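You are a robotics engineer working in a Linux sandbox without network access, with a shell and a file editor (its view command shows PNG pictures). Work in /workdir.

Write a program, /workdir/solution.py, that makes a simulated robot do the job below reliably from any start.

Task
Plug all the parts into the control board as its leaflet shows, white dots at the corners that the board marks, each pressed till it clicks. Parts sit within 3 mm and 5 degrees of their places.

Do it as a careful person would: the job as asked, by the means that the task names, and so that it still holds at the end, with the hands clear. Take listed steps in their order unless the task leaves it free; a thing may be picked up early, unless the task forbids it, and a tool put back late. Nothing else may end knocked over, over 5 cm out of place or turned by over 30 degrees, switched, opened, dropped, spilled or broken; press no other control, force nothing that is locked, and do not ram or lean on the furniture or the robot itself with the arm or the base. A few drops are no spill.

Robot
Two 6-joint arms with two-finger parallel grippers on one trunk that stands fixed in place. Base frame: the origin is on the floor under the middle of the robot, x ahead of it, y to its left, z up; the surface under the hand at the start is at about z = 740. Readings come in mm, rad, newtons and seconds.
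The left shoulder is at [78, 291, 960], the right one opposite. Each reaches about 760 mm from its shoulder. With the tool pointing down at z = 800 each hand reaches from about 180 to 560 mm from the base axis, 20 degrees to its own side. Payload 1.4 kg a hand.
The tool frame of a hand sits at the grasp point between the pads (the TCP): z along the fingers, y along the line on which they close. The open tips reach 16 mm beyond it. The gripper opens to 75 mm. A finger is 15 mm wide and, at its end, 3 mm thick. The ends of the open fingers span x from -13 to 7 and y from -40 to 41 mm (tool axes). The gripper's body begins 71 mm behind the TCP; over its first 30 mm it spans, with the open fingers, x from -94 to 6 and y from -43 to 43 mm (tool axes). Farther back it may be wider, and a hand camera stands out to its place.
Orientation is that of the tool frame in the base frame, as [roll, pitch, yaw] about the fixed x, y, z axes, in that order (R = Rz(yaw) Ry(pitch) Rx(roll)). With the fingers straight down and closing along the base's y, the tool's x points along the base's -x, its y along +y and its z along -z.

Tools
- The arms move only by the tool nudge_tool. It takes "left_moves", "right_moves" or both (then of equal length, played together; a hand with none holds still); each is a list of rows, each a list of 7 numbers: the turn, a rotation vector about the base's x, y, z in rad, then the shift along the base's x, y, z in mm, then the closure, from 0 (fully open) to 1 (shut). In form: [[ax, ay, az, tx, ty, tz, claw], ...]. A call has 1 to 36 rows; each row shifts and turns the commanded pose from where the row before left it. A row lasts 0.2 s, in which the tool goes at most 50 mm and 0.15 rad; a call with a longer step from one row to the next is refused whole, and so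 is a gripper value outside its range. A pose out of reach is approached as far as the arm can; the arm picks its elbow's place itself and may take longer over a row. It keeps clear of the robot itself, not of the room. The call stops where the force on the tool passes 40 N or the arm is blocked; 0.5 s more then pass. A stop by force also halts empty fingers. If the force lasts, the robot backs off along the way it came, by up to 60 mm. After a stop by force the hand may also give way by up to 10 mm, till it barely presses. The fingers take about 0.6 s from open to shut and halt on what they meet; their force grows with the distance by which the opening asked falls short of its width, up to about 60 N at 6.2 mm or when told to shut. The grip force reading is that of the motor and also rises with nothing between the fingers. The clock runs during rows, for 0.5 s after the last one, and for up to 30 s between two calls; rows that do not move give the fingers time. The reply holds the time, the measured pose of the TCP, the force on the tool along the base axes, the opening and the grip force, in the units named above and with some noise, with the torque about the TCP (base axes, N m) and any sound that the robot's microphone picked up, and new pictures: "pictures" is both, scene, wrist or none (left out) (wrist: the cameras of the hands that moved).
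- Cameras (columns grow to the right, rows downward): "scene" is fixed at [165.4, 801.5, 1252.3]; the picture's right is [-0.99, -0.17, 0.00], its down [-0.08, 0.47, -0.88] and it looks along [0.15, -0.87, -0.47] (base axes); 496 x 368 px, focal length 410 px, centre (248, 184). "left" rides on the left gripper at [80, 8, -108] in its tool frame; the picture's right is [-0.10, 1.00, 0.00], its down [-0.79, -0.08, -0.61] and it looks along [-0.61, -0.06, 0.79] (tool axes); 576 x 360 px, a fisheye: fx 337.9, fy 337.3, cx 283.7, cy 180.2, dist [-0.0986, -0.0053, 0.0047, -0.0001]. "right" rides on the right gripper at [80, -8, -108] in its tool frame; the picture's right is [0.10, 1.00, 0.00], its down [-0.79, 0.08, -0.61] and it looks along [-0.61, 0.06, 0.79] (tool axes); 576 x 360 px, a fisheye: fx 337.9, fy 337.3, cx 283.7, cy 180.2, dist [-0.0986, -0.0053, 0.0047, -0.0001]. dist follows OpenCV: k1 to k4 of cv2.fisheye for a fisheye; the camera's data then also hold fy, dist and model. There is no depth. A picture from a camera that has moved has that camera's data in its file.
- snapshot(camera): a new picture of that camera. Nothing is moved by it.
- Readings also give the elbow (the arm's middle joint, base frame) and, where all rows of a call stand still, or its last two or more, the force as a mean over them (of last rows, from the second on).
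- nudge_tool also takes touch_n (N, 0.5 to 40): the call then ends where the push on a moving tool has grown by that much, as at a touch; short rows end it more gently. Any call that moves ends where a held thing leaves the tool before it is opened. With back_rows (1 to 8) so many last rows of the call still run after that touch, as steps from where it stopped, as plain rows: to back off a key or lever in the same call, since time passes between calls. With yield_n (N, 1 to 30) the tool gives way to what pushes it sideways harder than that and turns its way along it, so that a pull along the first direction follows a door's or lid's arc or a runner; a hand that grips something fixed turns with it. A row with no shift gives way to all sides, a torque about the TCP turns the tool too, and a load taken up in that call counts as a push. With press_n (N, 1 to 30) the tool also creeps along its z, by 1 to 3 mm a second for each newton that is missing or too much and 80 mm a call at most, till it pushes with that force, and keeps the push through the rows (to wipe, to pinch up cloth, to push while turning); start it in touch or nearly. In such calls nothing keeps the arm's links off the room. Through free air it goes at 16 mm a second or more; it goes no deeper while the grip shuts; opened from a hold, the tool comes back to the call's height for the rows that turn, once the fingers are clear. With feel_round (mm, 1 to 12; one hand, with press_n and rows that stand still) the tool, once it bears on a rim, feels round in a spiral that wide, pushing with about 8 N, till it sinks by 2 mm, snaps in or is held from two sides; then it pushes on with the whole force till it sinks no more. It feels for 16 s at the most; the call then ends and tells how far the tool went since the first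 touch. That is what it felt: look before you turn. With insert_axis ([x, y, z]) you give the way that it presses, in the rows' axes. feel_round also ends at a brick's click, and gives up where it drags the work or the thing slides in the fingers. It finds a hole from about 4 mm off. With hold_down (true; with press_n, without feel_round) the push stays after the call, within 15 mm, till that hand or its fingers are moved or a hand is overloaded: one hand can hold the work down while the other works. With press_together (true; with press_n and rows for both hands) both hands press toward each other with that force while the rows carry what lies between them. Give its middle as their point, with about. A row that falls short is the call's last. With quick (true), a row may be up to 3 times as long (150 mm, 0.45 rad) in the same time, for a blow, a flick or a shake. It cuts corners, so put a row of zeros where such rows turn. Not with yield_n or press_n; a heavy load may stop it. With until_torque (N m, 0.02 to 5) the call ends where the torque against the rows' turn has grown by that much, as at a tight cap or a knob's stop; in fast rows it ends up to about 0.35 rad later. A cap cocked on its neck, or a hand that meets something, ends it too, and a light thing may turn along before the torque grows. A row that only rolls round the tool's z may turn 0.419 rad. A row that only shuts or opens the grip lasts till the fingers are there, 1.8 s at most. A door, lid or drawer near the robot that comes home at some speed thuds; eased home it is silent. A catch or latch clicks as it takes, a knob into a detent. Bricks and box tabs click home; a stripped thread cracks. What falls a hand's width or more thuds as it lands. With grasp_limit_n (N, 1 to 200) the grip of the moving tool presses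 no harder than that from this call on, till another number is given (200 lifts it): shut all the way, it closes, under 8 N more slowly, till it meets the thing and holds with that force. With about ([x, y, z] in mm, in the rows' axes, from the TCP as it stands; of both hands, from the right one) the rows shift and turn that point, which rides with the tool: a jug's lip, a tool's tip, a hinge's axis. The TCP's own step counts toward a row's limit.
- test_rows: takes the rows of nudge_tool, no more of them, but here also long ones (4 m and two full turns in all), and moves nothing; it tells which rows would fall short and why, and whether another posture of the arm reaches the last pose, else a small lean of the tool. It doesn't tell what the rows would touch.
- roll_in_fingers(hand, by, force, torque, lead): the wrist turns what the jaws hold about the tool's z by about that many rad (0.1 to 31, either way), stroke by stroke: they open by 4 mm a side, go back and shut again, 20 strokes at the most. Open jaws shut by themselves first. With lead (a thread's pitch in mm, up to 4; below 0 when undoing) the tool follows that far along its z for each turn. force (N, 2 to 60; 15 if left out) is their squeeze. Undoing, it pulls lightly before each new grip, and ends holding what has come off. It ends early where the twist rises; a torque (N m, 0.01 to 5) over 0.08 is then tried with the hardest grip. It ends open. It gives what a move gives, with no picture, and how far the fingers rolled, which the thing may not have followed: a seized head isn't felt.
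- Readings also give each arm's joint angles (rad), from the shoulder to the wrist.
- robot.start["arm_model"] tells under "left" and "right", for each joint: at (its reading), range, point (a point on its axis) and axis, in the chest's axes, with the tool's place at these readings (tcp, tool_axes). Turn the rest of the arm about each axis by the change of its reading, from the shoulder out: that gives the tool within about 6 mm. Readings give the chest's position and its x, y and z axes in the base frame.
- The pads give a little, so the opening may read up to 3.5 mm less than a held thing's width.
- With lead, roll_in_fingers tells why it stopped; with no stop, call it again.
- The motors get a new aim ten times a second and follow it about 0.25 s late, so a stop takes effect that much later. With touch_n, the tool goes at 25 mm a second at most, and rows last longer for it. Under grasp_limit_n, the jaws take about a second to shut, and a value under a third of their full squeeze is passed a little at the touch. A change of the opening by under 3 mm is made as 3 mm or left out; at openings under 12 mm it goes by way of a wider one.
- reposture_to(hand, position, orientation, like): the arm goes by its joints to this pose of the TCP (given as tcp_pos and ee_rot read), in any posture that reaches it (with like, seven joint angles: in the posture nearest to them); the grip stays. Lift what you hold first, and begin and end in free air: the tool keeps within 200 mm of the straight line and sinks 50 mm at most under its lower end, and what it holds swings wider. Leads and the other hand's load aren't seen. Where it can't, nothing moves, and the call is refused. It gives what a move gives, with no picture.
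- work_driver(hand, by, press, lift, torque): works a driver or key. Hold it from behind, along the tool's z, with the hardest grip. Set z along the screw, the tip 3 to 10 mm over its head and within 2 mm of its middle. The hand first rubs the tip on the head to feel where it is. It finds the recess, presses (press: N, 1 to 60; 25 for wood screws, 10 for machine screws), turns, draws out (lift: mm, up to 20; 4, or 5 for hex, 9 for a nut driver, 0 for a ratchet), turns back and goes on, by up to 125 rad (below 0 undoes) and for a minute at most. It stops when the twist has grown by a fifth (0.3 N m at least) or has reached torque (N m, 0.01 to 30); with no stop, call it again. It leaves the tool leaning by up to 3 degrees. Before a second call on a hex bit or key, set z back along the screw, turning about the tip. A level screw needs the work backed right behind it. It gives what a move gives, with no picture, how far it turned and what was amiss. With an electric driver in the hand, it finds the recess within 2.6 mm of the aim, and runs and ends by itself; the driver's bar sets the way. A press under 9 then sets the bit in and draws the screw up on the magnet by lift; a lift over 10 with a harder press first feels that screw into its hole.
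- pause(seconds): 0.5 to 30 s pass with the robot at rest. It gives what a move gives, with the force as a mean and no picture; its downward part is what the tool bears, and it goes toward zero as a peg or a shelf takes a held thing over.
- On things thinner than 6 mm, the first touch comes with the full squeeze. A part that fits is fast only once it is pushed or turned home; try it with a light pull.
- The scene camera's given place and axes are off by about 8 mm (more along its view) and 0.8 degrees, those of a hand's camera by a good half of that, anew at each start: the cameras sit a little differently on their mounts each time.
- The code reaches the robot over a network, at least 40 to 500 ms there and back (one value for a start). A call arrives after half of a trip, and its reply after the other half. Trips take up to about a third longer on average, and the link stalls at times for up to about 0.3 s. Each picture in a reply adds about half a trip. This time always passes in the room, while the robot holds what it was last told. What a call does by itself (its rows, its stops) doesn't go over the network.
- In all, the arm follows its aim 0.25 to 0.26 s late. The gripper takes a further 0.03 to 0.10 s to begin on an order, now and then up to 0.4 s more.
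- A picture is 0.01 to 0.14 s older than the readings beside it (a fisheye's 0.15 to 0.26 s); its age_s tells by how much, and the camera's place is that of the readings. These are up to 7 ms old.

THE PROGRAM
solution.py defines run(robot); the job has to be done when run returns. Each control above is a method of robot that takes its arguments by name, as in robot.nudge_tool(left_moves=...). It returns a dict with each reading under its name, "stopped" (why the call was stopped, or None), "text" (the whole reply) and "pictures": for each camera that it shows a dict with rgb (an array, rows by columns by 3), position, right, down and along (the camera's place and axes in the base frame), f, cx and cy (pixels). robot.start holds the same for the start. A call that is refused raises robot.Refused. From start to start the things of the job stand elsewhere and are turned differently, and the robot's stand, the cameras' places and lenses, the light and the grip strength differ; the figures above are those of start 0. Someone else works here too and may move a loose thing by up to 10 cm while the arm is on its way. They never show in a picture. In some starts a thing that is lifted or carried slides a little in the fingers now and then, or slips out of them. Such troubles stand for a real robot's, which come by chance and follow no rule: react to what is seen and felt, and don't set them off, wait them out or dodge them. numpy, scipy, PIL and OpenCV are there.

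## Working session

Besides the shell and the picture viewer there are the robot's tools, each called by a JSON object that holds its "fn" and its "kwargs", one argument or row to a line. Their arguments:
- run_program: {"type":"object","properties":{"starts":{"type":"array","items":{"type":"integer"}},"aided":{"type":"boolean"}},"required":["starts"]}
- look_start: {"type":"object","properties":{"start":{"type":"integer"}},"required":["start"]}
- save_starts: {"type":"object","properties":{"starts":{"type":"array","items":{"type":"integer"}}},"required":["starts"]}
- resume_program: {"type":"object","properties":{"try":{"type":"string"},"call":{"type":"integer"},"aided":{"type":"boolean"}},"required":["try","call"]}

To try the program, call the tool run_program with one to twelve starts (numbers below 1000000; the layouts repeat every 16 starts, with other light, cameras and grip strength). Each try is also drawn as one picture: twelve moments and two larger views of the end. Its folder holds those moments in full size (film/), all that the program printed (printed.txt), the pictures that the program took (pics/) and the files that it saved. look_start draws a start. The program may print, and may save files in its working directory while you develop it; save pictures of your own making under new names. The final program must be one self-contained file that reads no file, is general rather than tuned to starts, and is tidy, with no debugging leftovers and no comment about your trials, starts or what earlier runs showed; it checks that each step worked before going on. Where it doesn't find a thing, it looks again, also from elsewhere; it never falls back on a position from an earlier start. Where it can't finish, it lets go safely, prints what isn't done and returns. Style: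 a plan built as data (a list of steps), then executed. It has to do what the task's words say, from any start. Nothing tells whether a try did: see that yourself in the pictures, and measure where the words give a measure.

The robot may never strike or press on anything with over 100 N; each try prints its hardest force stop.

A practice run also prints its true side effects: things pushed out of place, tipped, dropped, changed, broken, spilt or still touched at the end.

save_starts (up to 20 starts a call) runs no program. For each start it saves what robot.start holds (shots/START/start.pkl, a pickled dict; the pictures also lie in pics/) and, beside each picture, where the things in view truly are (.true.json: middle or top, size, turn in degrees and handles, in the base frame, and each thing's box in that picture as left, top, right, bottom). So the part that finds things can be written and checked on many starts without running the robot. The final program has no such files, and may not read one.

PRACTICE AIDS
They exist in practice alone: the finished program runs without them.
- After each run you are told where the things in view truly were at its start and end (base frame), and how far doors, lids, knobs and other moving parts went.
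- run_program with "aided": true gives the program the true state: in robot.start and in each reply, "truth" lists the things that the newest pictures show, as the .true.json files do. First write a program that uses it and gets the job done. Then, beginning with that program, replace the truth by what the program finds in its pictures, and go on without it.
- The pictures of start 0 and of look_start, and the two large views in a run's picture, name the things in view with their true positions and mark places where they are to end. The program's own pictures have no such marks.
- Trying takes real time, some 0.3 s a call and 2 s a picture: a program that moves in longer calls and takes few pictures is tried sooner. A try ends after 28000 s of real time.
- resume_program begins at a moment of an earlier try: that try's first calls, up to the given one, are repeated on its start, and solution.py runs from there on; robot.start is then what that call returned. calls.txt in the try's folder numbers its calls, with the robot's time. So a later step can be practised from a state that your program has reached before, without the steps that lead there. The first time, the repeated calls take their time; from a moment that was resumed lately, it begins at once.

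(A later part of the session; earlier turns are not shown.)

```bash
cd /workdir; cat src/h_plan.py src/j_move.py
```

```text
# ---------------------------------------------------------------- what the hand must keep clear of

CLUTTER = Shape([("void", (-183, 102), (327, 560), (TABLE, 24)), cylinder("void", -120, 385, 52, 0, 42),
                 cylinder("void", -20, 390, 28, 0, 68), cylinder("void", -20, 490, 48, 0, 120),
                 cylinder("void", -125, 485, 28, 0, 78), ("void", (-160, 95), (-560, -338), (TABLE, 35)),
                 ("void", (150, 330), (-560, -318), (TABLE, 60)), ("void", (175, 330), (335, 560), (TABLE, 50))])
TRUNK = Shape([("void", (-200, 164), (-470, 470), (0, 856)), cylinder("void", 60, 300, 110, 0, 1000),
               cylinder("void", 60, -300, 110, 0, 1000)])


def leaflet(loose):
    """Steps that enclose the leaning leaflet wherever it stands; it is behind every loose part."""
    solids = []
    for y in range(-260, 330, 30):
        foot = max([175] + [x + 28 for x, beside, _ in loose if abs(beside - y - 15) < 65])
        solids += [("void", (foot + z / 2, 400), (y, y + 30), (0, z + 20)) for z in range(0, 260, 20)]
    return Shape(solids)


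def hand_points():
    """Rows of x, y, z in the tool frame, the shares of the shut and open gap to add to y, and 1 if far from the tips."""
    rows = []
    for z in (*np.arange(FINGER_TIP, -14, -3.5), *np.arange(-18, -60, -6)):
        edge, pad, back = (np.interp(-z, -FINGER_SECTIONS[:, 0], column) for column in FINGER_SECTIONS.T[1:])
        for x, sign in itertools.product(np.linspace(FINGER_FRONT, edge, 4 if z == FINGER_TIP else 2), (0.5, -0.5)):
            rows += [(x, 2 * sign * back, z, 0, sign, z < -37), (x, sign, z, sign, 0, z < -37)]
    body = [(x, y, z) for x in (-94, 7) for y in range(-44, 45, 11) for z in (-62, -85)]
    camera = [(x, y, z) for x, z in ((76, -107), (90, -96), (105, -112), (50, -115), (20, -120)) for y in (-18, 0, 18)]
    wrist = [(86 * np.cos(angle) - 44, 86 * np.sin(angle), -155) for angle in np.arange(-150, 151, 30) * DEG + np.pi]
    return np.array(rows + [(*point, 0, 0, 1) for point in body + camera + wrist], np.float32)


HAND = hand_points()
FAR = HAND[:, 5] > 0


def hand_at(tools, shut, opened):
    """The hand's points for a stack of tool poses and gaps, as x, y and z arrays."""
    tools = np.asarray(tools, np.float32)
    spread = np.float32(np.multiply.outer(shut, HAND[:, 3]) + np.multiply.outer(opened, HAND[:, 4]))
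    return np.moveaxis(tools[:, :3, :3] @ HAND[:, :3].T + tools[:, :3, 3:] + tools[:, :3, 1:2] * spread[..., None, :], 1, 0)


def height_risk(tight, wide):
    """The cost of the hand's points being so high over the tight and the wide height maps."""
    terms = ((tight[:, ~FAR], (0.4, 2.5), 1.0, np.inf), (wide[:, ~FAR], (-3, 1.5), 1.0, 1.0),
             (tight[:, FAR], (2, 10), 1.5, np.inf), (wide[:, FAR], (-5, 6), 1.0, 1.0))
    return sum(np.interp(heights.min(1), span, (cost, 0), left=beyond) for heights, span, cost, beyond in terms)


class Terrain:
    """Height maps in tenths of a mm, grown sideways by a tight and a wide margin, for the tips and for the rest."""

    MARGINS, LOW, SIZE = (1.5, 4, 5, 12), np.array([-520, -620]), (940, 1240)

    def __init__(self, bodies):
        self.maps = np.full((len(self.MARGINS), *self.SIZE), TABLE * 10, np.int16)
        solids = [points for shape, frame in bodies for points in carry(frame, shape.lattice)]
        for points in sorted(solids, key=lambda points: points[:, 2].max()):
            outline = cv2.convexHull(np.int32((points[:, :2] - self.LOW)[:, ::-1] * 16).copy())
            for heights, margin in zip(self.maps, self.MARGINS):
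                cv2.fillConvexPoly(heights, outline, int(points[:, 2].max() * 10), shift=4)
                cv2.polylines(heights, [outline], True, int(points[:, 2].max() * 10), int(2 * margin) - 1, shift=4)

    def height(self, level, x, y):
        row, column = (np.clip(k - (low - 0.5), 0, size - 1).astype(np.int32)
                       for k, low, size in zip((x, y), np.float32(self.LOW), self.SIZE))
        return self.maps.ravel()[(level * self.SIZE[0] + row) * self.SIZE[1] + column] * np.float32(0.1)

    def risk(self, tools, shut, opened):
        x, y, z = hand_at(tools, shut, opened)
        return height_risk(z - self.height(2 * FAR, x, y), z - self.height(2 * FAR + 1, x, y))

    def headroom(self, tools, gap, load):
        """For each pose, the least height over the widest map of the hand and of the points that it holds."""
        x, y, z = np.concatenate([hand_at(tools, gap, gap),
                                  np.moveaxis(tools[:, :3, :3] @ load.T + tools[:, :3, 3:], 1, 0)], -1)
        return (z - self.height(3, x, y)).min(1)

    def free_spots(self, radius, count):
        """Level places on the mat with so much room round them, spread out and chiefly near the robot."""
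        busy = np.uint8(np.abs(self.maps[0]) > 5)
        room = cv2.distanceTransform(1 - busy, cv2.DIST_L2, 3)[::5, ::5]
        places = np.argwhere(room > radius) * 5 + self.LOW
        merit = np.minimum(room[room > radius], radius + 25) - 0.05 * np.abs(places - (-120, 0)) @ (2, 1)
        merit[(np.abs(places - (-10, 0)) > (145, 275)).any(1)] = -np.inf
        spots = []
        while len(spots) < count and len(merit) and merit.max() > -np.inf:
            spots.append(places[merit.argmax()])
            merit[np.linalg.norm(places - spots[-1], axis=1) < 45] = -np.inf
        return spots


# ---------------------------------------------------------------- ways to hold a part

Grasps = namedtuple("Grasps", "tool width opening cost lever")
FINGER_SLOPE = np.array([-29.1, 22.7]) / np.hypot(29.1, 22.7)


def grasps_across(kind, axis):
    """For each direction of the fingers, all sound grasps that close along one axis of the part."""
    across = np.delete(np.eye(3), axis, 0)
    cells = np.stack(np.meshgrid(*[np.arange(low + 0.5, high) for low, high in
                                   zip(across @ kind.low, across @ kind.high)]), -1).reshape(-1, 2) @ across
    inside = np.delete((cells[:, None] >= kind.shape.low) & (cells[:, None] <= kind.shape.high), axis, 2).all(2)
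    cells, inside = cells[inside.any(1)], inside[inside.any(1)]
    faces = [np.where(inside, ends[:, axis], -99).max(1).astype(np.float32)
             for ends in (kind.shape.high, -kind.shape.low)]
    offsets = np.stack(np.meshgrid(np.arange(-9, 13.6, 1.5), np.arange(-15, 9.1, 1.5)), -1).reshape(-1, 2)
    for sign, angle in itertools.product((1, -1), np.arange(0, 360, 5) * DEG):
        closing, along = sign * np.eye(3)[axis], np.array([np.cos(angle), np.sin(angle)]) @ across
        axes = np.stack([np.cross(closing, along), closing, along], 1)
        origins = kind.middle + (offsets - (0, 4)) @ axes[:, ::2].T
        x, z = (np.float32(cells @ axes[:, k] - (origins @ axes[:, k])[:, None]) for k in (0, 2))
        outside = np.maximum(np.maximum(x - FINGER_FRONT, z - FINGER_TIP),
                             (x + 5.3) * np.float32(FINGER_SLOPE[0]) + (z - FINGER_TIP) * np.float32(FINGER_SLOPE[1]))
        ends = [np.where(outside < 1.2, face, -99).max(1) for face in faces]
        contact = (outside < -0.3) & (faces[0] > ends[0][:, None] - 1.1) & (faces[1] > ends[1][:, None] - 1.1)
        area = contact.sum(1)
        sound = area > 24
        if not sound.any():
            continue
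        centres = contact[sound] @ cells / area[sound, None]
        tools = np.tile(pose(axes), (sound.sum(), 1, 1))
        tools[:, :3, 3] = origins[sound]
        tools[:, axis, 3] = centres[:, axis] = (ends[0] - ends[1])[sound] / 2
        opening = 2 * np.maximum(kind.high[axis] - tools[:, axis, 3], tools[:, axis, 3] - kind.low[axis]) + 9
        cost = 45 / area[sound] + 0.04 * np.linalg.norm(centres - kind.middle, axis=1) + 0.6 * (axis == 2)
        yield Grasps(tools, (ends[0] + ends[1])[sound], opening, cost, np.linalg.norm(centres[:, :2], axis=1))


@functools.cache
def grasps_for(kind):
    """Of each direction, the grasps that are best while the tips stay over one or two floors of the part."""
    floors = [(rest[2, :3], (kind.corners @ rest[2, :3]).min() + step) for rest in RESTS.values() for step in (0, RIM + 0.5)]
    chosen = []
    for axis in range(3):
        for grasps in grasps_across(kind, axis):
            tips = grasps.tool[:, :3, :3] @ np.array([(FINGER_FRONT, 0, FINGER_TIP), (-5.3, 0, FINGER_TIP)]).T
            tips += grasps.tool[:, :3, 3:]
            risks = [np.interp((up @ tips).min(1) - level, (0.4, 2.5), (1, 0), left=np.inf) for up, level in floors
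                     if up @ grasps.tool[0, :3, 2] < -0.5]
            totals = [grasps.cost + a + b for a, b in itertools.combinations_with_replacement(risks, 2)]
            best = sorted({total.argmin() for total in totals if total.min() < np.inf})
            chosen.append([column[best] for column in grasps])
    return Grasps(*map(np.concatenate, zip(*chosen)))


# ---------------------------------------------------------------- planning the way of one part

Transfer = namedtuple("Transfer", "hand grasp skew target final cost")
HOVER = 35.0
REGRASP = 3.0
SKEWS = (0, 8, -8, 16, -16, 24, -24, 32, -32, 40, -40)


def joint_cost(hand, tools):
    joints = hand.calibration.true_joints(tools) - hand.calibration.state[Calibration.OFFSET]
    room = np.nan_to_num(np.minimum(joints - JOINT_LOW, JOINT_HIGH - joints).min(-1), nan=-1)
    return (np.interp(room, (0.05, 0.2), (1, 0), left=np.inf)
            + np.interp(np.nan_to_num(joints[..., 2]), (0.45, 0.9), (1.5, 0)))


class Route:
    """Finds the cheapest chain of grasps and stops on the mat that takes a part to its socket."""

    def __init__(self, kind, hands, terrain):
        self.kind, self.hands, self.terrain, self.grasps = kind, hands, terrain, grasps_for(kind)

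    def reach(self, frames):
        """Rough costs of holding a part at poses with a common up side: a row each, by hand and grasp."""
        grasps, costs = self.grasps, np.full((len(frames), len(self.hands), len(self.grasps.cost)), np.inf, np.float32)
        tools = frames[0] @ grasps.tool
        steep = np.flatnonzero((tools[:, 2, 2] < -0.5) & (np.abs(tools[:, 2, 1]) < 0.65))
        if len(frames) > 1:
            heights = hand_at(tools[steep], grasps.width[steep], grasps.opening[steep])[2]
            risks = height_risk(heights, heights)
            steep, risks = steep[risks < np.inf], risks[risks < np.inf]
        for k, hand in enumerate(self.hands):
            for first in range(0, len(frames), 12):
                costs[first:first + 12, k, steep] = (joint_cost(hand, frames[first:first + 12, None] @ grasps.tool[steep])
                                                     + (risks if len(frames) > 1 else 0))
        return costs.reshape(len(frames), -1)

    def holds(self, frame, opening):
        """Exact costs of holding a part at one pose, by hand and grasp."""
        costs = self.reach(frame[None]).reshape(len(self.hands), -1)
        usable = np.flatnonzero(costs.min(0) < np.inf)
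        tools = frame @ self.grasps.tool[usable]
        costs[:, usable] += self.terrain.risk(tools, self.grasps.width[usable], opening[usable])
        for row, hand in zip(costs, self.hands):
            row[usable] += 0.3 * joint_cost(hand, shift(z=HOVER) @ tools)
        return costs.ravel()

    def stops(self, faces):
        """Poses in which the part can be put down on the mat, what each costs, and their rough costs of holding."""
        kind, poses, costs, table = self.kind, [], [], []
        spots = self.terrain.free_spots(np.linalg.norm(kind.high - kind.low) / 2 + 3, 12)
        for face in faces if spots else ():
            frames = np.array([kind.resting(spin("z", yaw) @ RESTS[face], *spot, 0)
                               for spot in spots for yaw in range(0, 360, 15)])
            base = carry(frames[0], kind.points)
            base = base[base[:, 2] < 1.2]
            stance = min(cv2.minAreaRect(np.float32(base[:, :2]))[1]) + 2.6
            poses += list(frames)
            costs += [REGRASP + 4 * np.clip(kind.centre(frames[0])[2] / stance - 1, 0, 2) ** 2] * len(frames)
            table.append(self.reach(frames))
        return poses, np.float32(costs), np.concatenate(table) if table else np.zeros((0, 0), np.float32)

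    def picks(self, frame):
        """By hand and grasp: the cost of picking the part up, the turn that the fingers give it, and their opening.

        They turn it only where no grasp as it lies is an easy one.
        """
        costs, openings = [], []
        for skew in SKEWS:
            turned = skewed(self.kind, frame, skew)
            tools = turned @ self.grasps.tool
            across = ((carry(frame, self.kind.corners) - tools[:, None, :3, 3]) @ tools[:, :3, 1:2])[..., 0]
            openings.append(np.maximum(2 * np.abs(across).max(1) + 7, self.grasps.opening))
            costs.append(self.holds(turned, openings[-1]) + (1.5 + abs(skew) / 10) * (skew != 0))
            if np.min(costs) < 1.5:
                break
        best, each = np.argmin(costs, 0), np.arange(len(costs[0]))
        return np.min(costs, 0), np.array(SKEWS)[best], np.tile(openings, len(self.hands))[best, each]

    def first_transfer(self, picks, goals, flops, direct):
        """The first transfer of the best chain from one of the picks to one of the goals, or None.

        Grasps like those of the transfers that flopped cost more. Unless it may be direct, the chain has a stop.
        """
        grasps, count = self.grasps, len(self.grasps.cost)
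        own = np.float32([grasps.cost + sum(1.2 * (flop.hand is hand) * (grasps.tool[:, :3, 2] @ flop.grasp.tool[:3, 2] > 0.96)
                                            * (grasps.tool[:, :3, 1] @ flop.grasp.tool[:3, 1] > 0.9) for flop in flops)
                          for hand in self.hands]).ravel()
        start, skews, openings = picks
        pressing = 0.12 * grasps.lever + 1.2 * (1 + grasps.tool[:, 2, 2]) + grasps.cost
        endings = np.array([self.holds(goal, grasps.width + 4) for goal in goals]) + np.tile(pressing, len(self.hands))
        finish = np.float32(endings.min(0) + own)
        best = (start + finish).argmin()
        total, target = start[best] + finish[best] if direct else np.inf, None
        for faces in (("upright", "back"), ("upright", "back", "front", "left", "right")):
            if total > (finish.min() + start.min() + REGRASP + 0.5 if len(faces) == 2 else 22):
                total, best, target = min((total, best, target), self.with_stops(start, finish, own, faces),
                                          key=lambda option: option[0])
        if total == np.inf:
            return None
        grasp = Grasps(*(column[best % count] for column in grasps))._replace(opening=openings[best])
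        return Transfer(self.hands[best // count], grasp, skews[best],
                        goals[endings[:, best].argmin()] if target is None else target, target is None, total)

    def with_stops(self, start, finish, own, faces):
        """Cost, first grasp and first stop of the best chain with up to three stops."""
        poses, costs, table = self.stops(faces)
        used = np.flatnonzero(table.min(0, initial=np.inf) < np.inf)
        table, exact = table[:, used], set()
        while len(used):
            chains, holding = [], finish[used]
            for _ in range(3):
                onward = table + holding
                regrasps = onward.argmin(1)
                placing = table + (onward.min(1) + costs)[:, None]
                chains.append((regrasps, placing.argmin(0), placing.min(0) + own[used]))
                holding = chains[-1][2]
            totals = start[used] + [chain[2] for chain in chains]
            depth, first = np.unravel_index(totals.argmin(), totals.shape)
            if totals.min() == np.inf:
                break
            stops, grasp = [], first
            for regrasps, places, _ in chains[depth::-1]:
                stops.append(places[grasp])
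                grasp = regrasps[stops[-1]]
            if exact.issuperset(stops):
                return totals.min(), used[first], poses[stops[0]]
            for stop in {near for stop in stops for near in range(stop // 6 * 6, stop // 6 * 6 + 6)} - exact:
                table[stop] = self.holds(poses[stop], self.grasps.opening)[used]
                exact.add(stop)
        return np.inf, 0, None


# ---------------------------------------------------------------- moving the parts

DOWN = np.array([0, 0, -1.0])
PADS = np.array([0, 0, 8.0])
PRESSES = ((14, 1.2), (21, 4), (27, 4), (32, 4), (32, 4))  # newtons, and how deep a part must be for more to follow
FLEX = 0.22
PICTURES = dict(pictures="wrist")  # dev
FEELERS = [(0, 0), (0, 0), (1.3, 0), (-1.3, 0), (0, 1.3), (0, -1.3), (1.8, 1.8), (-1.8, -1.8), (1.8, -1.8), (-1.8, 1.8)]


def rise(hand, height=HOVER):
    hand.glide(shift(z=height) @ hand.tool(), 7, rest=0, touching=True)


def lower_onto(hand, tool):
    """Lowers the open hand to the pose. False if it does not get close enough to grip."""
    hand.glide(tool, 6)
    for trims_left in range(4, -1, -1):
        miss = carry(inverse(tool) @ hand.tool(), PADS) - PADS
        trace("down", miss)  # dev
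        if (np.abs(miss) < np.array([1.3, 2.5, 1.3]) * (1 if trims_left > 1 else 1.7)).all():
            return True
        if np.linalg.norm(miss) > (10 if trims_left > 3 else 6) or not trims_left:
            return False
        hand.approach(tool, PADS, 2)


def pick(shop, part, transfer, seen):
    """Takes the part, which the view has just shown, and measures how it sits in the fingers."""
    hand, grasp, kind = transfer.hand, transfer.grasp, part.kind
    hand.closure = 1 - grasp.opening / WIDEST
    over = shift(z=HOVER) @ skewed(kind, part.frame, transfer.skew) @ grasp.tool
    shop.travel(hand, hand.within_reach(over), rest=3, pictures="wrist")
    view = shop.view(hand, part)
    before = part.frame  # dev
    shop.measure(part, [seen, view], (2, 0.7))
    colours, edges = shop.rate(part, view)
    trace("hover", colours, edges, twist_between(before, part.frame) / np.repeat([DEG, 1], 3))  # dev
    keep("hover", hand, shop)  # dev
    if colours < 0 and edges < 0.4:
        raise Trouble("the part is no longer there")
    frame = skewed(kind, part.frame, transfer.skew)
    if not lower_onto(hand, frame @ grasp.tool):
        raise Trouble("the fingers did not get round the part")
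    hand.open_to(0, 4, pictures="wrist")
    trace("closed", hand.gap, grasp.width)  # dev
    if not grasp.width - 4 < hand.gap < grasp.width + 1.5:
        keep("missed", hand, shop)  # dev
        hand.open_to(grasp.opening + 4)
        raise Trouble("the fingers did not grip the part as planned")
    planned = inverse(grasp.tool) @ shift(*kind.middle)

    def squeezed():
        offset = twist_between(planned, inverse(hand.tool()) @ frame @ shift(*kind.middle))
        return moved(planned, offset * (0, 1, 0, 1, 0, 1)) @ shift(*-kind.middle)

    part.grip, hand.load, hand.held_gap = squeezed(), part, hand.gap
    view, tool, unsure = shop.view(hand), hand.tool(), 0.7 + abs(transfer.skew) / 12
    part.frame = refine(kind, tool @ squeezed(), [view], shop.bodies(), doubt((0.3, 0.3, 1), (unsure, unsure, 0.08)), 5)
    part.grip = inverse(tool) @ part.frame
    trace("held", agreement(kind, part.frame, view, shop.bodies()), twist_between(planned, part.grip @ shift(*kind.middle)) / np.repeat([DEG, 1], 3))  # dev
    keep("held", hand, shop)  # dev
    rise(hand)
    shop.map_terrain()


def check_grip(shop, hand):
    """Measures from the newest picture how the load sits in the fingers. False if that is no longer sure."""
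    if hand.gap < hand.held_gap - 3:
        raise Trouble("the part slipped out of the fingers")
    part, kind, view, bodies = hand.load, hand.load.kind, shop.view(hand), shop.bodies()
    tool = hand.tool()
    axes = np.kron(np.eye(2), tool[:3, :3])
    free = doubt((0.5, 6, 0.5), (2, 0.2, 2))
    firm, loose = (refine(kind, tool @ part.grip, [view], bodies, axes @ spread @ axes.T, rounds)
                   for spread, rounds in ((doubt(0.4, 0.12), 3), (free, 7)))
    matcher = Matcher(kind, [view], kind.centre(firm))
    far = matcher.slide(firm, tool[:3, :3]) if matcher.views else loose
    frames = [firm, loose, refine(kind, far, [view], bodies, axes @ free @ axes.T, 7)]
    edges = [agreement(kind, frame, view, bodies) for frame in frames]
    frames.append(skewed(kind, firm, 180, firm[:3, 2]))
    flaws = blemishes(kind, frames, [view], bodies)
    best = max([0] + [k for k in (1, 2) if edges[k] > edges[0] + 0.08 and flaws[k] < flaws[0] - 6], key=edges.__getitem__)
    trace("grip", best, edges, flaws, hand.gap - hand.held_gap, *[(twist_between(inverse(tool) @ firm @ shift(*kind.middle), inverse(tool) @ frame @ shift(*kind.middle)) / np.repeat([DEG, 1], 3))[1::2] for frame in frames[1:3]])  # dev
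    keep("grip", hand, shop, frames)  # dev
    if flaws[3] < 0.8 * flaws[:3].min() - 15:
        part.grip, part.frame = inverse(tool) @ frames[3], part.frame @ inverse(firm) @ frames[3]
        return False
    part.grip = inverse(tool) @ frames[best]
    return edges[best] > 0.3


def bring(shop, hand, frame):
    """Carries the load to the pose and checks how it is held."""
    shop.travel(hand, hand.within_reach(frame @ inverse(hand.load.grip)), rest=3, pictures="wrist")
    return check_grip(shop, hand)


def can_hold(shop, hand, tool):
    """Whether the hand, with its fingers as they are, has room at the pose and reaches it."""
    gaps = np.array([hand.gap])
    return (shop.terrain.risk(tool[None], gaps, gaps) + joint_cost(hand, tool[None]))[0] < np.inf


def let_go(hand, gap):
    part, hand.load = hand.load, None
    hand.open_to(gap)
    part.frame, part.grip = hand.tool() @ part.grip, None
    rise(hand)


def put_down(shop, hand, target, gap):
    """Sets the load down at the pose; if it has slid in the fingers, as near to that as it comes."""
    part, kind = hand.load, hand.load.kind
    tool = target @ inverse(part.grip)
    if bring(shop, hand, shift(z=22) @ target):
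        tool = target @ inverse(part.grip)
    lowest = [carry(frame, kind.corners)[:, 2].min() for frame in (target, tool @ part.grip)]
    hand.glide(shift(z=lowest[0] - lowest[1] - 2.5) @ tool, 5, touching=True)
    trace("put", twist_between(target, hand.tool() @ part.grip) / np.repeat([DEG, 1], 3))  # dev
    let_go(hand, gap)
    flat = laid_flat(kind, part.frame)
    part.frame = part.frame if flat is None else flat


def press_home(hand, height, mouth):
    """Presses ever harder till the part clicks, unless it stays up on the rim; then eases off."""
    plug = hand.load.grip[:3, 3]
    for force, depth in PRESSES:
        loaded = hand.push(hand.joints, plug, [DOWN * (force - 4), DOWN * force])
        trace("pressed", force, height(), hand.clicked, hand.reply[hand.side + "_wrist_force"])  # dev
        if hand.clicked or height() + FLEX * force * loaded > mouth - depth:
            break
    hand.push(hand.joints, plug, [DOWN * loaded * force / 2, DOWN * 0])


def insert(shop, hand, seat, mouth):
    """Feels for the socket with the load and presses it home. False if the part is still loose in the hand."""
    part = hand.load

    def over(x=0.0, y=0.0, z=0.0):
        return shop.board @ shift(x, y, z) @ seat

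    def tool(*place):
        return over(*place) @ inverse(part.grip)

    def height():
        return (hand.tool() @ part.grip)[2, 3] - seat[2, 3]

    def offset():  # dev
        return twist_between(over(), hand.tool() @ part.grip) / np.repeat([DEG, 1], 3)  # dev

    hand.clicked, jams = False, 0
    for x, y in FEELERS:
        if not bring(shop, hand, over(x, y, mouth + 15)) or not can_hold(shop, hand, tool(0, 0, 2.5)):
            return False
        plug = part.grip[:3, 3]
        hand.glide(tool(x, y, mouth + 3), 4)
        for _ in range(3):
            if np.linalg.norm((hand.tool() @ part.grip - over(x, y))[:2, 3]) > 1.2:
                hand.approach(tool(x, y, mouth + 2.5), plug, 2)
        trace("above", (x, y), offset())  # dev
        hand.approach(tool(x, y, mouth - 6), plug, 4, touching=True)
        trace("entered", offset())  # dev
        hand.push(hand.within_reach(tool(x, y, min(height(), mouth - 3))), plug, [DOWN * 3, DOWN * 5], **PICTURES)
        trace("leaned", offset())  # dev
        keep("leaned", hand, shop)  # dev
        if height() < mouth - 0.7 and not hand.clicked:
            press_home(hand, height, mouth)
        trace("after", offset())  # dev
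        if hand.clicked:
            return True
        jams += height() < mouth - 4
        rise(hand, 22)
        trace("pulled", offset())  # dev
        if jams > 1:
            break
    return False


def recover(shop, hand):
    """After trouble: notes where a lost load fell, sets down one that is still held, and gets the hand up."""
    part = hand.load
    if part and hand.gap < hand.held_gap - 3:
        part.frame, part.grip, hand.load = hand.tool() @ part.grip, None, None
        part.frame[2, 3] -= part.centre()[2] - 8
        part.searches = 0
    rise(hand)
    if hand.load:
        put_down(shop, hand, part.frame, hand.gap + 12)


def move(shop, part, plan, seat=None):
    """Looks at a part and makes the first transfer of a plan for it. False if the part is still where it was."""
    transfer = plan(part)
    seen = transfer and shop.inspect(transfer.hand, part)
    transfer = seen and plan(part)
    if not transfer:
        shop.search(part)
        return False
    hand, gap = transfer.hand, transfer.grasp.width + 12
    pitch = lambda frame: -np.arcsin((frame @ transfer.grasp.tool)[2, 0]) / DEG  # dev
    trace("PLAN", part.kind.name, hand.side, transfer.final, transfer.cost, "xyz"[np.abs(transfer.grasp.tool[:3, 1]).argmax()], pitch(part.frame), pitch(transfer.target), transfer.skew, transfer.grasp.tool[:3, 3], part.centre())  # dev
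    try:
        pick(shop, part, transfer, seen)
        part.searches, goal = 0, inverse(shop.board) @ transfer.target
        if not transfer.final:
            put_down(shop, hand, transfer.target, max(gap, transfer.grasp.opening))
        elif insert(shop, hand, goal, seat.mouth):
            part.seat = goal
            let_go(hand, gap - 6)
        else:
            raise Trouble("the part did not click home")
    except Trouble as trouble:
        trace("TROUBLE", trouble)  # dev
        part.flops.append(transfer)
        recover(shop, hand)
        return False
    return True


def planner(shop, seat, future=()):
    """Gives a function that plans a part's next transfer toward the seat.

    With the bodies that will be on the board later, it plans one to a stop that these leave within reach.
    """
    def plan(part):
        now = Terrain(shop.obstacles(part))
        route = Route(part.kind, shop.hands, Terrain(shop.obstacles(part) + future) if future else now)
        goals = [shop.board @ seat.frame @ spin("z", angle) for angle in part.kind.turns]
        return route.first_transfer(Route(part.kind, shop.hands, now).picks(part.frame), goals, part.flops, not future)

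    return plan


def persist(action, done, tries):
    """Repeats an action till it is done, whatever trouble it meets."""
    for _ in range(tries):
        if done():
            break
        try:
            action()
        except Trouble as trouble:
            trace("TROUBLE2", trouble)  # dev
    return done()


def plug(shop, name, label):
    """Plugs in a part of that kind, of two the one with the easier way."""
    seat, parts = SEATS[label], [part for part in shop.parts if part.kind.name == name and part.seat is None]
    plan = planner(shop, seat)

    def effort(part):
        transfer = plan(part)
        return transfer.cost if transfer else np.inf

    def advance():
        for hand in shop.hands:
            if hand.load:
                recover(shop, hand)
        known = [part for part in parts if part.frame is not None]
        if known:
            move(shop, min(known, key=effort) if known[1:] else known[0], plan, seat)
        else:
            shop.search(parts[0])

    return persist(advance, lambda: any(part.seat is not None for part in parts), 16)


def fetch_far_parts(shop, order):
    """Brings forward, while the board is bare, the parts that would be hard to reach across it in their turn."""
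    kinds = {part.kind.name: part.kind for part in shop.parts}
    for part in shop.loose():
        turn_number = max(k for k, (name, _) in enumerate(order) if name == part.kind.name)
        future = [(kinds[name].shape, shop.board @ SEATS[label].frame) for name, label in order[:turn_number]]

        def easy():
            if part.frame is None or part.centre()[0] < 70:
                return True
            now, later = (Route(part.kind, shop.hands, Terrain(shop.obstacles(part) + more)).picks(part.frame)[0].min()
                          for more in ([], future))
            return later < 2.5 or later <= now + 0.3

        plan = planner(shop, SEATS[order[turn_number][1]], future)
        persist(lambda: move(shop, part, plan), easy, 4)
    return True
```

```bash
cd /workdir; cat src/i_work.py harness.py src/z_dev.py dev.py
```

```text
# ---------------------------------------------------------------- getting about and looking

def attitude(yaw, pitch):
    """Fingers down, leaned outward by the pitch and turned by the yaw."""
    return spin("z", yaw) @ spin("y", 180 - pitch)


ATTITUDES = np.array([(yaw, pitch) for yaw in range(-130, 131, 10) for pitch in range(-30, 51, 5)])
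ATTITUDE_POSES = np.array([attitude(*angles) for angles in ATTITUDES])
SURVEY = [(0, 40, -40), (130, 90, 0), (110, 290, 0), (-10, 230, -70), (-130, 310, -60), (-140, 100, -90)]


class Trouble(Exception):
    """Something did not go as planned."""


class Part:
    """A part, its pose on the bench (None while it is lost) and, while it is held, its pose in the hand."""

    def __init__(self, kind):
        self.kind, self.frame, self.grip, self.seat = kind, None, None, None
        self.flops, self.searches = [], 0

    def centre(self):
        return self.kind.centre(self.frame)


class Workshop:
    """What is known about the bench, and the ways to get about it and to learn more."""

    def __init__(self, robot, names):
        self.hands = [Hand(robot, side) for side in SIDE]
        self.hands[0].other, self.hands[1].other = self.hands[::-1]
        kinds = {name: Kind(name) for name in PART_SOLIDS}
        self.parts = [Part(kinds[name]) for name in names]
        self.place, self.board, self.terrain = USUAL_BENCH, np.eye(4), None
        self.decoys, self.random = [], np.random.default_rng(0)

    def loose(self):
        return [part for part in self.parts if part.frame is not None and part.grip is None and part.seat is None]

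    def fixtures(self):
        return [(BENCH, np.eye(4)), (BOARD, self.board)] + [
            (part.kind.shape, self.board @ part.seat) for part in self.parts if part.seat is not None]

    def bodies(self, without=None):
        return self.fixtures() + [(part.kind.shape, part.frame) for part in self.loose() if part is not without]

    def obstacles(self, without=None):
        return self.bodies(without) + [(CLUTTER, np.eye(4)), (TRUNK, shift(*-self.place)),
                                       (leaflet([part.centre() for part in self.loose()]), np.eye(4))]

    def map_terrain(self):
        self.terrain = Terrain(self.obstacles())

    def travel(self, hand, joints, clearance=22, **options):
        """Goes straight up, over whatever is in the way and straight down to the joint readings."""
        for other in self.hands:
            if other is not hand and not other.parked:
                self.park(other)
        hand.parked = False
        count = int(np.abs(joints - hand.joints).max() / 0.1) + 2
        tools = np.array([hand.calibration.tool(step, hand.heading) for step in np.linspace(hand.joints, joints, count)])
        load = carry(hand.load.grip, hand.load.kind.corners) if hand.load else np.zeros((1, 3))
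        lacks = np.maximum(clearance - self.terrain.headroom(tools, hand.gap, load), 0)
        lifts = (lacks - 14 * np.maximum(np.abs(np.subtract.outer(range(count), range(count))) - 1, 0)).max(1)
        path = [shift(z=lift) @ tool for lift, tool in zip(lifts, tools)]
        path += [shift(z=lift) @ tools[-1] for lift in np.arange(lifts[-1] - 20, 0, -20)]
        trace("travel", hand.side, count, lifts.max())  # dev
        if not hand.follow([hand.within_reach(tool) for tool in path] + [joints], **options):
            raise Trouble(f"the {hand.side} arm was stopped on its way")

    def park(self, hand, **options):
        sign = SIDE[hand.side]
        joints = joints_for(hand.side, shift(300, 400 * sign, 1030) @ attitude(25 * sign, 70))
        if self.terrain:
            self.travel(hand, joints, **options)
        else:
            hand.follow(np.linspace(hand.joints, joints, 4)[1:], **options)
        hand.parked = True

    def watch(self, hand, place, distances, clearance, liking):
        """Takes a picture of the place, clear of the fingers. liking rates the ways it can be seen."""
        cameras = np.tile(ATTITUDE_POSES @ hand.mount, (len(distances), 1, 1))
        rays = cameras[:, :3, :3] @ (0, -np.sin(0.27), np.cos(0.27))
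        lengths = np.repeat(distances, len(ATTITUDES))
        cameras[:, :3, 3] = place - rays * lengths[:, None]
        tools = cameras @ inverse(hand.mount)
        costs = joint_cost(hand, tools) + (lengths - lengths.min()) / 40 + np.abs(np.arccos(-rays[:, 2]) / DEG - 27) / 15
        costs -= liking(rays, np.tile(ATTITUDES[:, 0], len(distances)), tools)
        usable = np.flatnonzero(costs < np.inf)
        usable = usable[self.terrain.headroom(tools[usable], WIDEST, np.zeros((1, 3))) > clearance]
        if not len(usable):
            return False
        hand.closure = 0.0
        self.travel(hand, hand.readings(tools[usable[costs[usable].argmin()]]), clearance, rest=3, pictures="wrist")
        return True

    def look(self, hand, search=0):
        """Finds the poses of the camera and the board from the newest picture, and learns from them if they fit."""
        scenery, guess, bodies = hand.shots()[1], hand.tool() @ hand.mount, self.bodies()
        if search:
            fix = search_camera(scenery, guess, bodies, search)
        else:
            fix = locate_camera(scenery, guess, bodies, (1, 3), (0.25, 0.5, 0.5, 1, 1))
            if fix.agreement < 0.55:
                fix = max(fix, locate_camera(scenery, guess, bodies, (2, 8), (0.25,) * 4 + (0.5, 0.5, 0.5, 1, 1)),
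                          key=lambda fix: fix.agreement)
        trace("look", hand.side, fix.agreement, apart(guess @ inverse(hand.mount), fix.camera @ inverse(hand.mount)), (twist_between(np.eye(4), fix.board) / np.repeat([DEG, 1], 3))[SLIDE])  # dev
        if fix.agreement < 0.45:
            return False
        coupling = np.linalg.solve(fix.information[6:, 6:], fix.information[6:, :6])
        hand.calibration.learn(hand.joints, hand.heading, hand.mount, fix.camera,
                               fix.information[:6, :6] - fix.information[:6, 6:] @ coupling)
        self.board = slid(fix.board, -coupling @ twist_between(fix.camera, hand.tool() @ hand.mount))
        return True

    def view(self, hand, without=None):
        self.look(hand)
        return hand.view(self.bodies(without))

    def prepare(self):
        """Parks both hands and finds where their cameras sit, from pictures of the fingers."""
        for hand in sorted(self.hands, key=lambda hand: -abs(chain(hand.side, hand.joints)[-1][1, 3])):
            self.park(hand, rest=3, pictures="wrist")
            pictures = [(hand.picture(), hand.gap)]
            hand.open_to(38, 8, pictures="wrist")
            hand.mount, misfit = fit_mount(hand.side, hand.lens, pictures + [(hand.picture(), hand.gap)])
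            trace("mount", hand.side, misfit)  # dev
            hand.closure = 0.0

    def find_bench(self, hand):
        sign, hand.parked = SIDE[hand.side], False
        for x, y, yaw, pitch in ((400, 120, -20, 8), (360, 60, -35, 15), (430, 180, -30, 0), (340, 120, -10, 20)):
            hand.calibration = Calibration(hand.side, self.place)
            joints = joints_for(hand.side, shift(x, y * sign, 990) @ attitude(yaw * sign, pitch))
            hand.follow(np.linspace(hand.joints, joints, 4)[1:], rest=3, pictures="wrist")
            if self.look(hand, 160):
                self.place = hand.calibration.bench_place()
                self.map_terrain()
                return hand.view(self.fixtures())
        raise Trouble("the board is not to be seen")

    def scan(self, hand, targets, search=0):
        """Views from above of the targets, each a place and the yaw that the hand should have."""
        views = []
        for x, y, yaw in targets:
            if (self.watch(hand, (x, y, 0), (290, 330), 50, lambda rays, yaws, tools: -np.abs(yaws - yaw) / 50)
                    and (self.look(hand, 0 if views else search) or self.look(hand, 40))):
                views.append(hand.view(self.fixtures()))
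        return views

    def survey(self):
        """Looks all over the bench with both hands."""
        views = []
        for hand in self.hands:
            sign, new = SIDE[hand.side], not hand.calibration.pictures
            views += [self.find_bench(hand)] if new else []
            views += self.scan(hand, [(x, y * sign, yaw * sign) for x, y, yaw in SURVEY], 40 * new)
            self.place = hand.calibration.bench_place()
            self.park(hand)
        self.take_stock(views)

    def take_stock(self, views):
        """Forgets the loose parts that the views show to be gone, and looks in them for all that are lost."""
        for part in self.loose():
            matcher = Matcher(part.kind, views, part.centre())
            if matcher.best > 0.2 and matcher.improve(part.frame, (2, 2, 3, 2, 2, 1), 2, 35).quality < 0.12:
                trace("gone", part.kind.name, part.centre())  # dev
                part.frame = None
        lost = [part for part in self.parts if part.frame is None]
        taken = [part.centre() for part in self.loose()] + self.decoys
        for part, match in zip(lost, find_parts([part.kind for part in lost], views, self.fixtures(), taken)):
            part.frame = match and match.frame
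            trace("found", part.kind.name, match and (match.quality, part.centre(), part.frame[2, :3]))  # dev
        self.map_terrain()

    def search(self, part):
        """Looks for a part round where it was last, the next time everywhere, and then for all loose parts afresh."""
        part.searches += 1
        last, part.frame = part.frame is not None and part.centre(), None
        trace("SEARCH", part.kind.name, part.searches)  # dev
        if part.searches % 3 == 1 and last is not False:
            hand = min(self.hands, key=lambda hand: np.linalg.norm(hand.calibration.stand[:3, 3] - last))
            bearing = np.arctan2(*(last - hand.calibration.stand[:3, 3])[1::-1]) / DEG
            views = self.scan(hand, [(*last[:2], bearing + yaw) for yaw in (-70, 0, 70)])
            return self.take_stock(views) if views else None
        if part.searches % 3 == 2 and last is not False:
            self.decoys.append(last)
        elif part.searches % 3 == 0:
            self.decoys = []
            for other in self.loose():
                other.frame = None
        self.survey()

    def measure(self, part, views, spread):
        """Refines a loose part's pose, which is known to so many degrees and mm."""
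        kind, bodies = part.kind, self.bodies(part)
        frame = laid_flat(kind, part.frame)
        if frame is None:
            part.frame = refine(kind, part.frame, views, bodies, doubt(*spread))
            frame = laid_flat(kind, part.frame)
        if frame is not None:
            part.frame = refine(kind, frame, views, bodies, doubt((0.05, 0.05, spread[0]), (spread[1], spread[1], 0.03)))

    def rate(self, part, view):
        """How well the colours and the edges in a view bear out a loose part's pose."""
        matcher = Matcher(part.kind, [view], part.centre())
        return (matcher.rate(part.frame[None])[1][0] if matcher.views else 0.0,
                agreement(part.kind, part.frame, view, self.bodies(part)))

    def inspect(self, hand, part):
        """Looks closely at a loose part, if it can from where its dot shows, and again if it lies otherwise than thought.

        Gives the last view if the part is there.
        """
        def liking(rays, yaws, tools):
            return (np.interp(rays @ part.frame[:3, 2], (-0.4, -0.1), (1.5, 0)) * (len(part.kind.turns) == 1)
                    - 0.5 * np.abs(hand.calibration.true_joints(tools) - hand.joints).max(1)
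                    + 0.4 * (len(part.flops) + part.searches) * rays @ self.random.normal(size=3))

        self.map_terrain()
        kind, views = part.kind, []
        while len(views) < 3 and self.watch(hand, part.centre(), (170, 200, 240, 290), 22, liking):
            views, before = [self.view(hand, part), *views], part.frame
            matcher = Matcher(kind, views[:2], part.centre())
            if not matcher.views:
                break
            matches = [matcher.improve(before, (3, 3, 6, 2.5, 2.5, 0.5), 3)]
            if matches[0].quality < 0.3:
                matches = distinct(kind, matches + matcher.explore(matcher.glance(*part.centre()[:2])[1]))
            part.frame = settled(kind, matcher.decide(matches, self.bodies(part), before).frame, views[0].camera, before)
            self.measure(part, views[:2], (3, 1.5))
            colours, edges = self.rate(part, views[0])
            trace("inspect", kind.name, colours, edges, mismatch(kind, before, part.frame), laid_flat(kind, part.frame) is not None)  # dev
            keep("inspect", hand, self)  # dev
            if edges < 0.45 or colours < 0.12:
                part.frame = before
                break
            if mismatch(kind, before, part.frame)[1] < 25 or len(views) > 2:
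                return views[0]
        return None
"""dev harness: logs calls, traces, checkpoints"""
import sys; sys.path.insert(0,'/workdir')
import os,pickle,time,copyreg,io
import built
from built import *
cv2.setNumThreads(1)
def fmt(x):
    if isinstance(x,(float,np.floating)): return f'{x:.2f}'
    if isinstance(x,(np.ndarray,tuple,list)): return '['+' '.join(fmt(v) for v in x)+']'
    return str(x)
class Log:
    def __init__(s,robot,n=0): s.robot=robot; s.start=robot.start; s.Refused=robot.Refused; s.n=n; s.t=0; s.last=robot.start; s.f=open('trace.txt','w'); s.c=open('replies.txt','w'); s.p=open('calls.pkl','wb'); pickle.dump(('start',{},{a:b for a,b in robot.start.items() if a not in('pictures','text')}),s.p)
    def __getattr__(s,name):
        def f(**k):
            r=getattr(s.robot,name)(**k); s.n+=1; s.t=r.get('time_s',s.t); s.last=r
            s.c.write(f"#{s.n} {name} { {a:(len(b) if 'moves' in a else b) for a,b in k.items()} }\n{r['text']}\n"); s.c.flush()
            pickle.dump((name,k,{a:b for a,b in r.items() if a not in('pictures','text')}),s.p); s.p.flush()
            if r.get('stopped'): trace('STOPPED',r['stopped'])
            return r
        return f
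R=None
def trace(*a): R.f.write(f'{R.n} {R.t:.0f}s c{time.process_time():.0f} '+' '.join(map(fmt,a))+'\n'); R.f.flush()
def keep(tag,hand,W,extra=None):
    if tag=='look' and not KEEP_LOOK: return
    p=hand.reply['pictures'].get(hand.side)
    if not p: return
    d=dict(extra=extra,cal=hand.calibration.bench_place(),tag=tag,n=R.n,side=hand.side,p=dict(p,rgb=cv2.imencode('.png',p['rgb'])[1]),tool=hand.tool(),mount=hand.mount,gap=hand.gap,place=W.place,truth=hand.reply.get('truth'),joints=hand.joints,
        board=W.board,parts=[(q.kind.name,q.frame if q.seat is None else W.board@q.seat,q.grip,q.seat is not None) for q in W.parts])
    os.makedirs('keep',exist_ok=True); pickle.dump(d,open(f'keep/{R.n:04d}_{tag}.pkl','wb'))
KEEP_LOOK=False
built.trace=trace; built.keep=keep
class P(pickle.Pickler):
    def persistent_id(s,o):
        if isinstance(o,Log): return 'robot'
        if isinstance(o,Kind): return 'k'+o.name
        if isinstance(o,Terrain): return 'terrain'
        if isinstance(o,np.ndarray) and o.size>40000: return 'big'
KINDS={}
class U(pickle.Unpickler):
    def persistent_load(s,i):
        if i=='robot': return R
        if i[0]=='k':
            if i not in KINDS: KINDS[i]=Kind(i[1:])
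            return KINDS[i]
def checkpoint(W,extra=None):
    os.makedirs('ck',exist_ok=True); P(open(f'ck/{R.n}.pkl','wb')).dump((W,extra)); trace('CHECKPOINT')
built.checkpoint=checkpoint
def begin(robot,n=0):
    global R; R=Log(robot,n); return R
def restore(robot,run,n):
    begin(robot,n); W,extra=U(open(f'/workdir/runs/{run}/ck/{n}.pkl','rb')).load()
    for h in W.hands: h.lens.grids={}
    W.map_terrain(); return W,extra
ORDER=[('processor','CPU'),('driver','DRV A'),('driver','DRV B'),('regulator','5 V'),('receiver','RX'),('relay','K1'),('relay','K2'),('grey terminal','SENSORS'),('orange terminal','POWER'),('green terminal','MOTOR A'),('green terminal','MOTOR B'),('red fuse','50 A'),('orange fuse','40 A'),('green fuse','30 A'),('knob','shaft')]
def goal(s): return shift(SOCKETS[s].x,SOCKETS[s].y,BOARD_TOP) if s else shift(*SHAFT,BOARD_TOP+9)
TW=np.repeat([DEG,1],3)
import traceback,resource
def finish(W,first=0):
    bad=[]
    for i,(k,s) in list(enumerate(ORDER))[first:]:
        n=R.n; checkpoint(W,i)
        try: ok=plug(W,k,s)
        except Exception:
            trace('CRASH',traceback.format_exc()); print('crash at',i); return
        trace('RESULT',k,ok,R.n-n)
        if not ok: bad.append(k)
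    for h in W.hands: W.park(h)
    print('failed',bad,'cpu',int(time.process_time()),'MB',resource.getrusage(0).ru_maxrss//1024)
def whole(robot):
    W=Workshop(begin(robot),[k for k,_ in ORDER]); W.prepare(); W.survey(); checkpoint(W,-1); fetch_far_parts(W,ORDER); finish(W)
def trace(*a): pass  # dev
def keep(*a): pass  # dev
def checkpoint(*a): pass  # dev
import glob,pickle,sys,time,warnings
import mont
def load(skip=()):
    src=''.join(open(f).read() for f in sorted(glob.glob('/workdir/src/*.py')) if f.split('/')[-1][0] not in skip)
    open('/workdir/built.py','w').write(src)
load()
from built import *
np.set_printoptions(precision=2,suppress=True,linewidth=170)
def views(run):
    return [e for e in pickle.load(open(f'/workdir/runs/{run}/log.pkl','rb')) if e['r']['pictures']]
def campose(p):
    u,_,v=np.linalg.svd(np.array([p['right'],p['down'],p['along']]).T); return pose(u@v,p['position'])
def toolpose(r,side): return pose(Rotation.from_euler('xyz',r[side+'_ee_rot']).as_matrix(),r[side+'_tcp_pos'])
def overlay(lens,rgb,camera,bodies,window=(0,0,576,360),k=2):
    d=draw(lens,camera,bodies,window,2); im=cv2.resize(rgb[window[1]:window[3],window[0]:window[2]],None,fx=2,fy=2,interpolation=cv2.INTER_CUBIC)[...,::-1].copy()
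    f=d.face; e=(f!=np.roll(f,1,0))|(f!=np.roll(f,1,1)); e&=(np.indices(f.shape).sum(0)%2==0); im[e]=(255,0,255)
    return im
```

```bash
cd /workdir; cat src/b_shapes.py src/c_model.py
```

```text
# ---------------------------------------------------------------- shapes

Solid = namedtuple("Solid", "material x y z form", defaults=[None])


class Shape:
    """A rigid set of solids. Their form is None for a box, "round" for an upright cylinder, or a hull."""

    def __init__(self, solids):
        solids = [Solid(*solid) for solid in solids]
        self.materials = np.array([MATERIALS.index(s.material) for s in solids])
        self.low, self.high = np.array([(s.x, s.y, s.z) for s in solids], float).transpose(2, 0, 1)
        self.forms = [s.form for s in solids]
        steps = np.array(list(itertools.product((0, 0.5, 1), repeat=3)))
        self.lattice = self.low[:, None] + steps * (self.high - self.low)[:, None]


def hull(material, corners):
    planes = np.unique(ConvexHull(corners).equations.round(5), axis=0)
    return material, *zip(np.min(corners, 0), np.max(corners, 0)), planes.astype(np.float32)


def box(material, x, y, size_x, size_y, bottom, top):
    return material, (x - size_x / 2, x + size_x / 2), (y - size_y / 2, y + size_y / 2), (bottom, top)


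def cylinder(material, x, y, diameter, bottom, top):
    return box(material, x, y, diameter, diameter, bottom, top) + ("round",)


def walls(material, x, y, size_x, size_y, thickness, bottom, top):
    """Four walls round an opening of the given size."""
    return [solid for side in (-1, 1) for solid in (
        box(material, x + side * (size_x + thickness) / 2, y, thickness, size_y + 2 * thickness, bottom, top),
        box(material, x, y + side * (size_y + thickness) / 2, size_x, thickness, bottom, top))]


PALETTE = dict(void=(120, 120, 120), table=(200, 188, 172), cutting=(61, 95, 76), mat=(82, 110, 145),
               wood=(185, 130, 75), plate=(69, 70, 74), pcb=(49, 101, 70), black=(52, 51, 53),
               white=(230, 230, 230), print=(150, 172, 150), green=(60, 155, 81), orange=(238, 133, 50),
               grey=(112, 113, 117), metal=(170, 170, 170), yellow=(235, 195, 50), red=(215, 53, 46),
               blue=(32, 72, 165), azure=(56, 90, 168), navy=(60, 66, 78))
MATERIALS = list(PALETTE)
COLOURS = np.array(list(PALETTE.values()), float)

# ---------------------------------------------------------------- the bench

TABLE, BOARD_TOP, RIM = -8.0, 17.6, 8.0
MAT = (-180.4, 159.5), (-299.5, 301)
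Socket = namedtuple("Socket", "x y size_x size_y material dotted print_width")
SOCKETS = {
    "CPU": Socket(-44, -36, 18.2, 44.2, "black", True, 11),
    "DRV A": Socket(4, 16, 16.2, 22.3, "black", True, 17),
    "DRV B": Socket(4, -20, 16.2, 22.3, "black", True, 17),
    "5 V": Socket(4, -56, 21.1, 15.1, "black", True, 8),
    "RX": Socket(4, -90, 13.2, 21.1, "black", True, 7.5),
    "K1": Socket(4, 88, 13.2, 20.4, "black", False, 7),
    "K2": Socket(4, 52, 13.2, 20.4, "black", False, 7),
    "SENSORS": Socket(46, -70, 9.5, 32.1, "grey", True, 24),
    "POWER": Socket(46, -8, 9.5, 24.4, "orange", True, 20),
    "MOTOR B": Socket(46, 46, 9.5, 17.0, "green", True, 22),
    "MOTOR A": Socket(46, 88, 9.5, 17.0, "green", True, 22),
    "50 A": Socket(-44, 12, 4.7, 26.6, "white", False, 11),
    "40 A": Socket(-44, 50, 4.7, 26.6, "white", False, 11),
    "30 A": Socket(-44, 88, 4.7, 26.6, "white", False, 11),
}
SHAFT = (-44, -88)
HOLDERS = [(110, 216, 18.2, 44.6), (45, 165.7, 15.3, 21.6), (45, 246, 13.4, 21.3), (-25.2, 165.7, 16.4, 22.5),
           (-25.2, 246, 16.4, 22.5), (-95.3, 165.7, 20.6, 13.4), (-95.3, 246, 13.5, 20.4),
           (110, -209.3, 9, 31.5), (40, -169.6, 9, 16.3), (40, -249.3, 9, 16.3), (-27.6, -169.6, 9, 23.8),
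           (-94.6, -174.7, 4.5, 26.6), (-94.6, -254.4, 4.5, 26.6), (-150, -174.7, 4.5, 26.6)]


def board_solids():
    solids = [box("plate", 0, 0, 152, 232, 0, 7.8), box("black", 0, 0, 132, 212, 7.8, BOARD_TOP - 2),
              box("pcb", 0, 0, 140, 220, BOARD_TOP - 2, BOARD_TOP),
              box("print", 63, 20, 3.5, 61, BOARD_TOP, BOARD_TOP + 0.05),
              box("metal", *SHAFT, 12.7, 12.7, BOARD_TOP, BOARD_TOP + 7),
              cylinder("metal", *SHAFT, 5.8, BOARD_TOP, BOARD_TOP + 22)]
    for s in SOCKETS.values():
        solids += walls(s.material, s.x, s.y, s.size_x, s.size_y, 2, BOARD_TOP, BOARD_TOP + RIM)
        solids.append(box("print", s.x - s.size_x / 2 - 5.7, s.y, 3.8, s.print_width, BOARD_TOP, BOARD_TOP + 0.05))
        if s.dotted:
            solids.append(cylinder("white", s.x - s.size_x / 2 - 3.7, s.y + s.size_y / 2 + 4.2, 5,
                                   BOARD_TOP, BOARD_TOP + 0.1))
    return solids


BOARD = Shape(board_solids())
BENCH = Shape([("table", (-217, 330), (-560, 560), (-38, TABLE - 0.6)),
               ("cutting", (-200.6, 169.8), (-308.6, 310), (TABLE - 0.6, TABLE + 0.4)),
               ("wood", *MAT, (TABLE, -1.6)), ("mat", (-178.5, 157.7), (-297, 298.5), (-1.6, 0))]
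              + [wall for holder in HOLDERS for wall in walls("black", *holder, 7, 0, 7.9)])

# Where a part sits on the board, and how far above that it first touches.
Seat = namedtuple("Seat", "frame mouth")
SEATS = {label: Seat(shift(s.x, s.y, BOARD_TOP), RIM) for label, s in SOCKETS.items()}
SEATS["shaft"] = Seat(shift(*SHAFT, BOARD_TOP + 11.5), 10.5)


# ---------------------------------------------------------------- the parts
# A part's frame has its origin under the middle of its plug, and the bench's axes once it is plugged in.

def dot(x, y, height):
    return cylinder("white", x, y, 4.2, height, height + 0.3)


def fuse(colour):
    return [box("metal", 0, 0, 3.5, 25.4, 0, 10.7), box(colour, 0, 0, 3.7, 7.6, 0.8, 10.7),
            box(colour, 0, 0, 8.9, 29, 10.7, 30), box("metal", 0, 0, 4.6, 7, 30, 30.05)]


def terminal(colour, ways):
    length, places = 7.62 * ways, 7.62 * (np.arange(ways) - (ways - 1) / 2)
    return ([box(colour, 0, 0, 8, length, 0, 8.3), box(colour, 2.9, 0, 15, length, 8.3, 22.2),
             dot(-1, length / 2 - 2.4, 22.2)]
            + [box("black", 10.4, y, 0.2, 3.6, 11.7, 16.1) for y in places]
            + [cylinder("metal", 5.5, y, 4.2, 22.2, 22.3) for y in places])


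PART_SOLIDS = {
    "processor": [box("black", 0, 0, 17, 43, 0, 13.6), box("azure", 0, 0, 19, 45, 13.6, 15.2),
                  box("metal", 0, 18.3, 8.8, 8, 15.2, 18.8), box("black", 0, -4.9, 8.4, 8.4, 15.2, 16.2),
                  box("wood", 0, -15.8, 3.2, 3.9, 15.2, 16.8), box("metal", 2.5, 5.7, 3, 4.4, 15.2, 16.4),
                  dot(-4.4, 11.5, 15.2)],
    "driver": [box("black", 0, 0, 15, 21, 0, 8.5), box("red", 0, 0, 17, 23, 8.5, 10.1),
               box("blue", 0, -3.1, 13.5, 14.3, 10.1, 12.1), dot(-5, 8, 10.1)]
              + [box("blue", 0, -3.1 + 3.3 * fin, 13.5, 1.1, 12.1, 22) for fin in range(-2, 3)],
    "regulator": [box("black", 0, 0, 20, 14, 0, 8.4), box("pcb", 0, 0, 22, 16, 8.4, 10),
                  box("grey", 4.6, 0, 11.5, 11.5, 10, 18), cylinder("metal", -6.2, -3, 7.5, 10, 19),
                  dot(-6.1, 4.9, 10)],
    "receiver": [box("black", 0, 0, 12, 20, 0, 8.3), box("navy", 0, 0, 30, 20, 8.3, 20),
                 box("yellow", 4.3, 0, 17.8, 16.9, 20, 20.1), dot(-12.1, 7.5, 20)],
    "relay": [box("black", 0, 0, 12, 19, 0, 8.6), box("yellow", 0, 0, 15.6, 22.7, 8.6, 30.7)],
    "grey terminal": terminal("grey", 4), "orange terminal": terminal("orange", 3),
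    "green terminal": terminal("green", 2),
    "red fuse": fuse("red"), "orange fuse": fuse("orange"), "green fuse": fuse("green"),
    "knob": [cylinder("black", 0, 0, 20, 0, 16), cylinder("metal", 0, 0, 15, 16, 16.3)],
}
```

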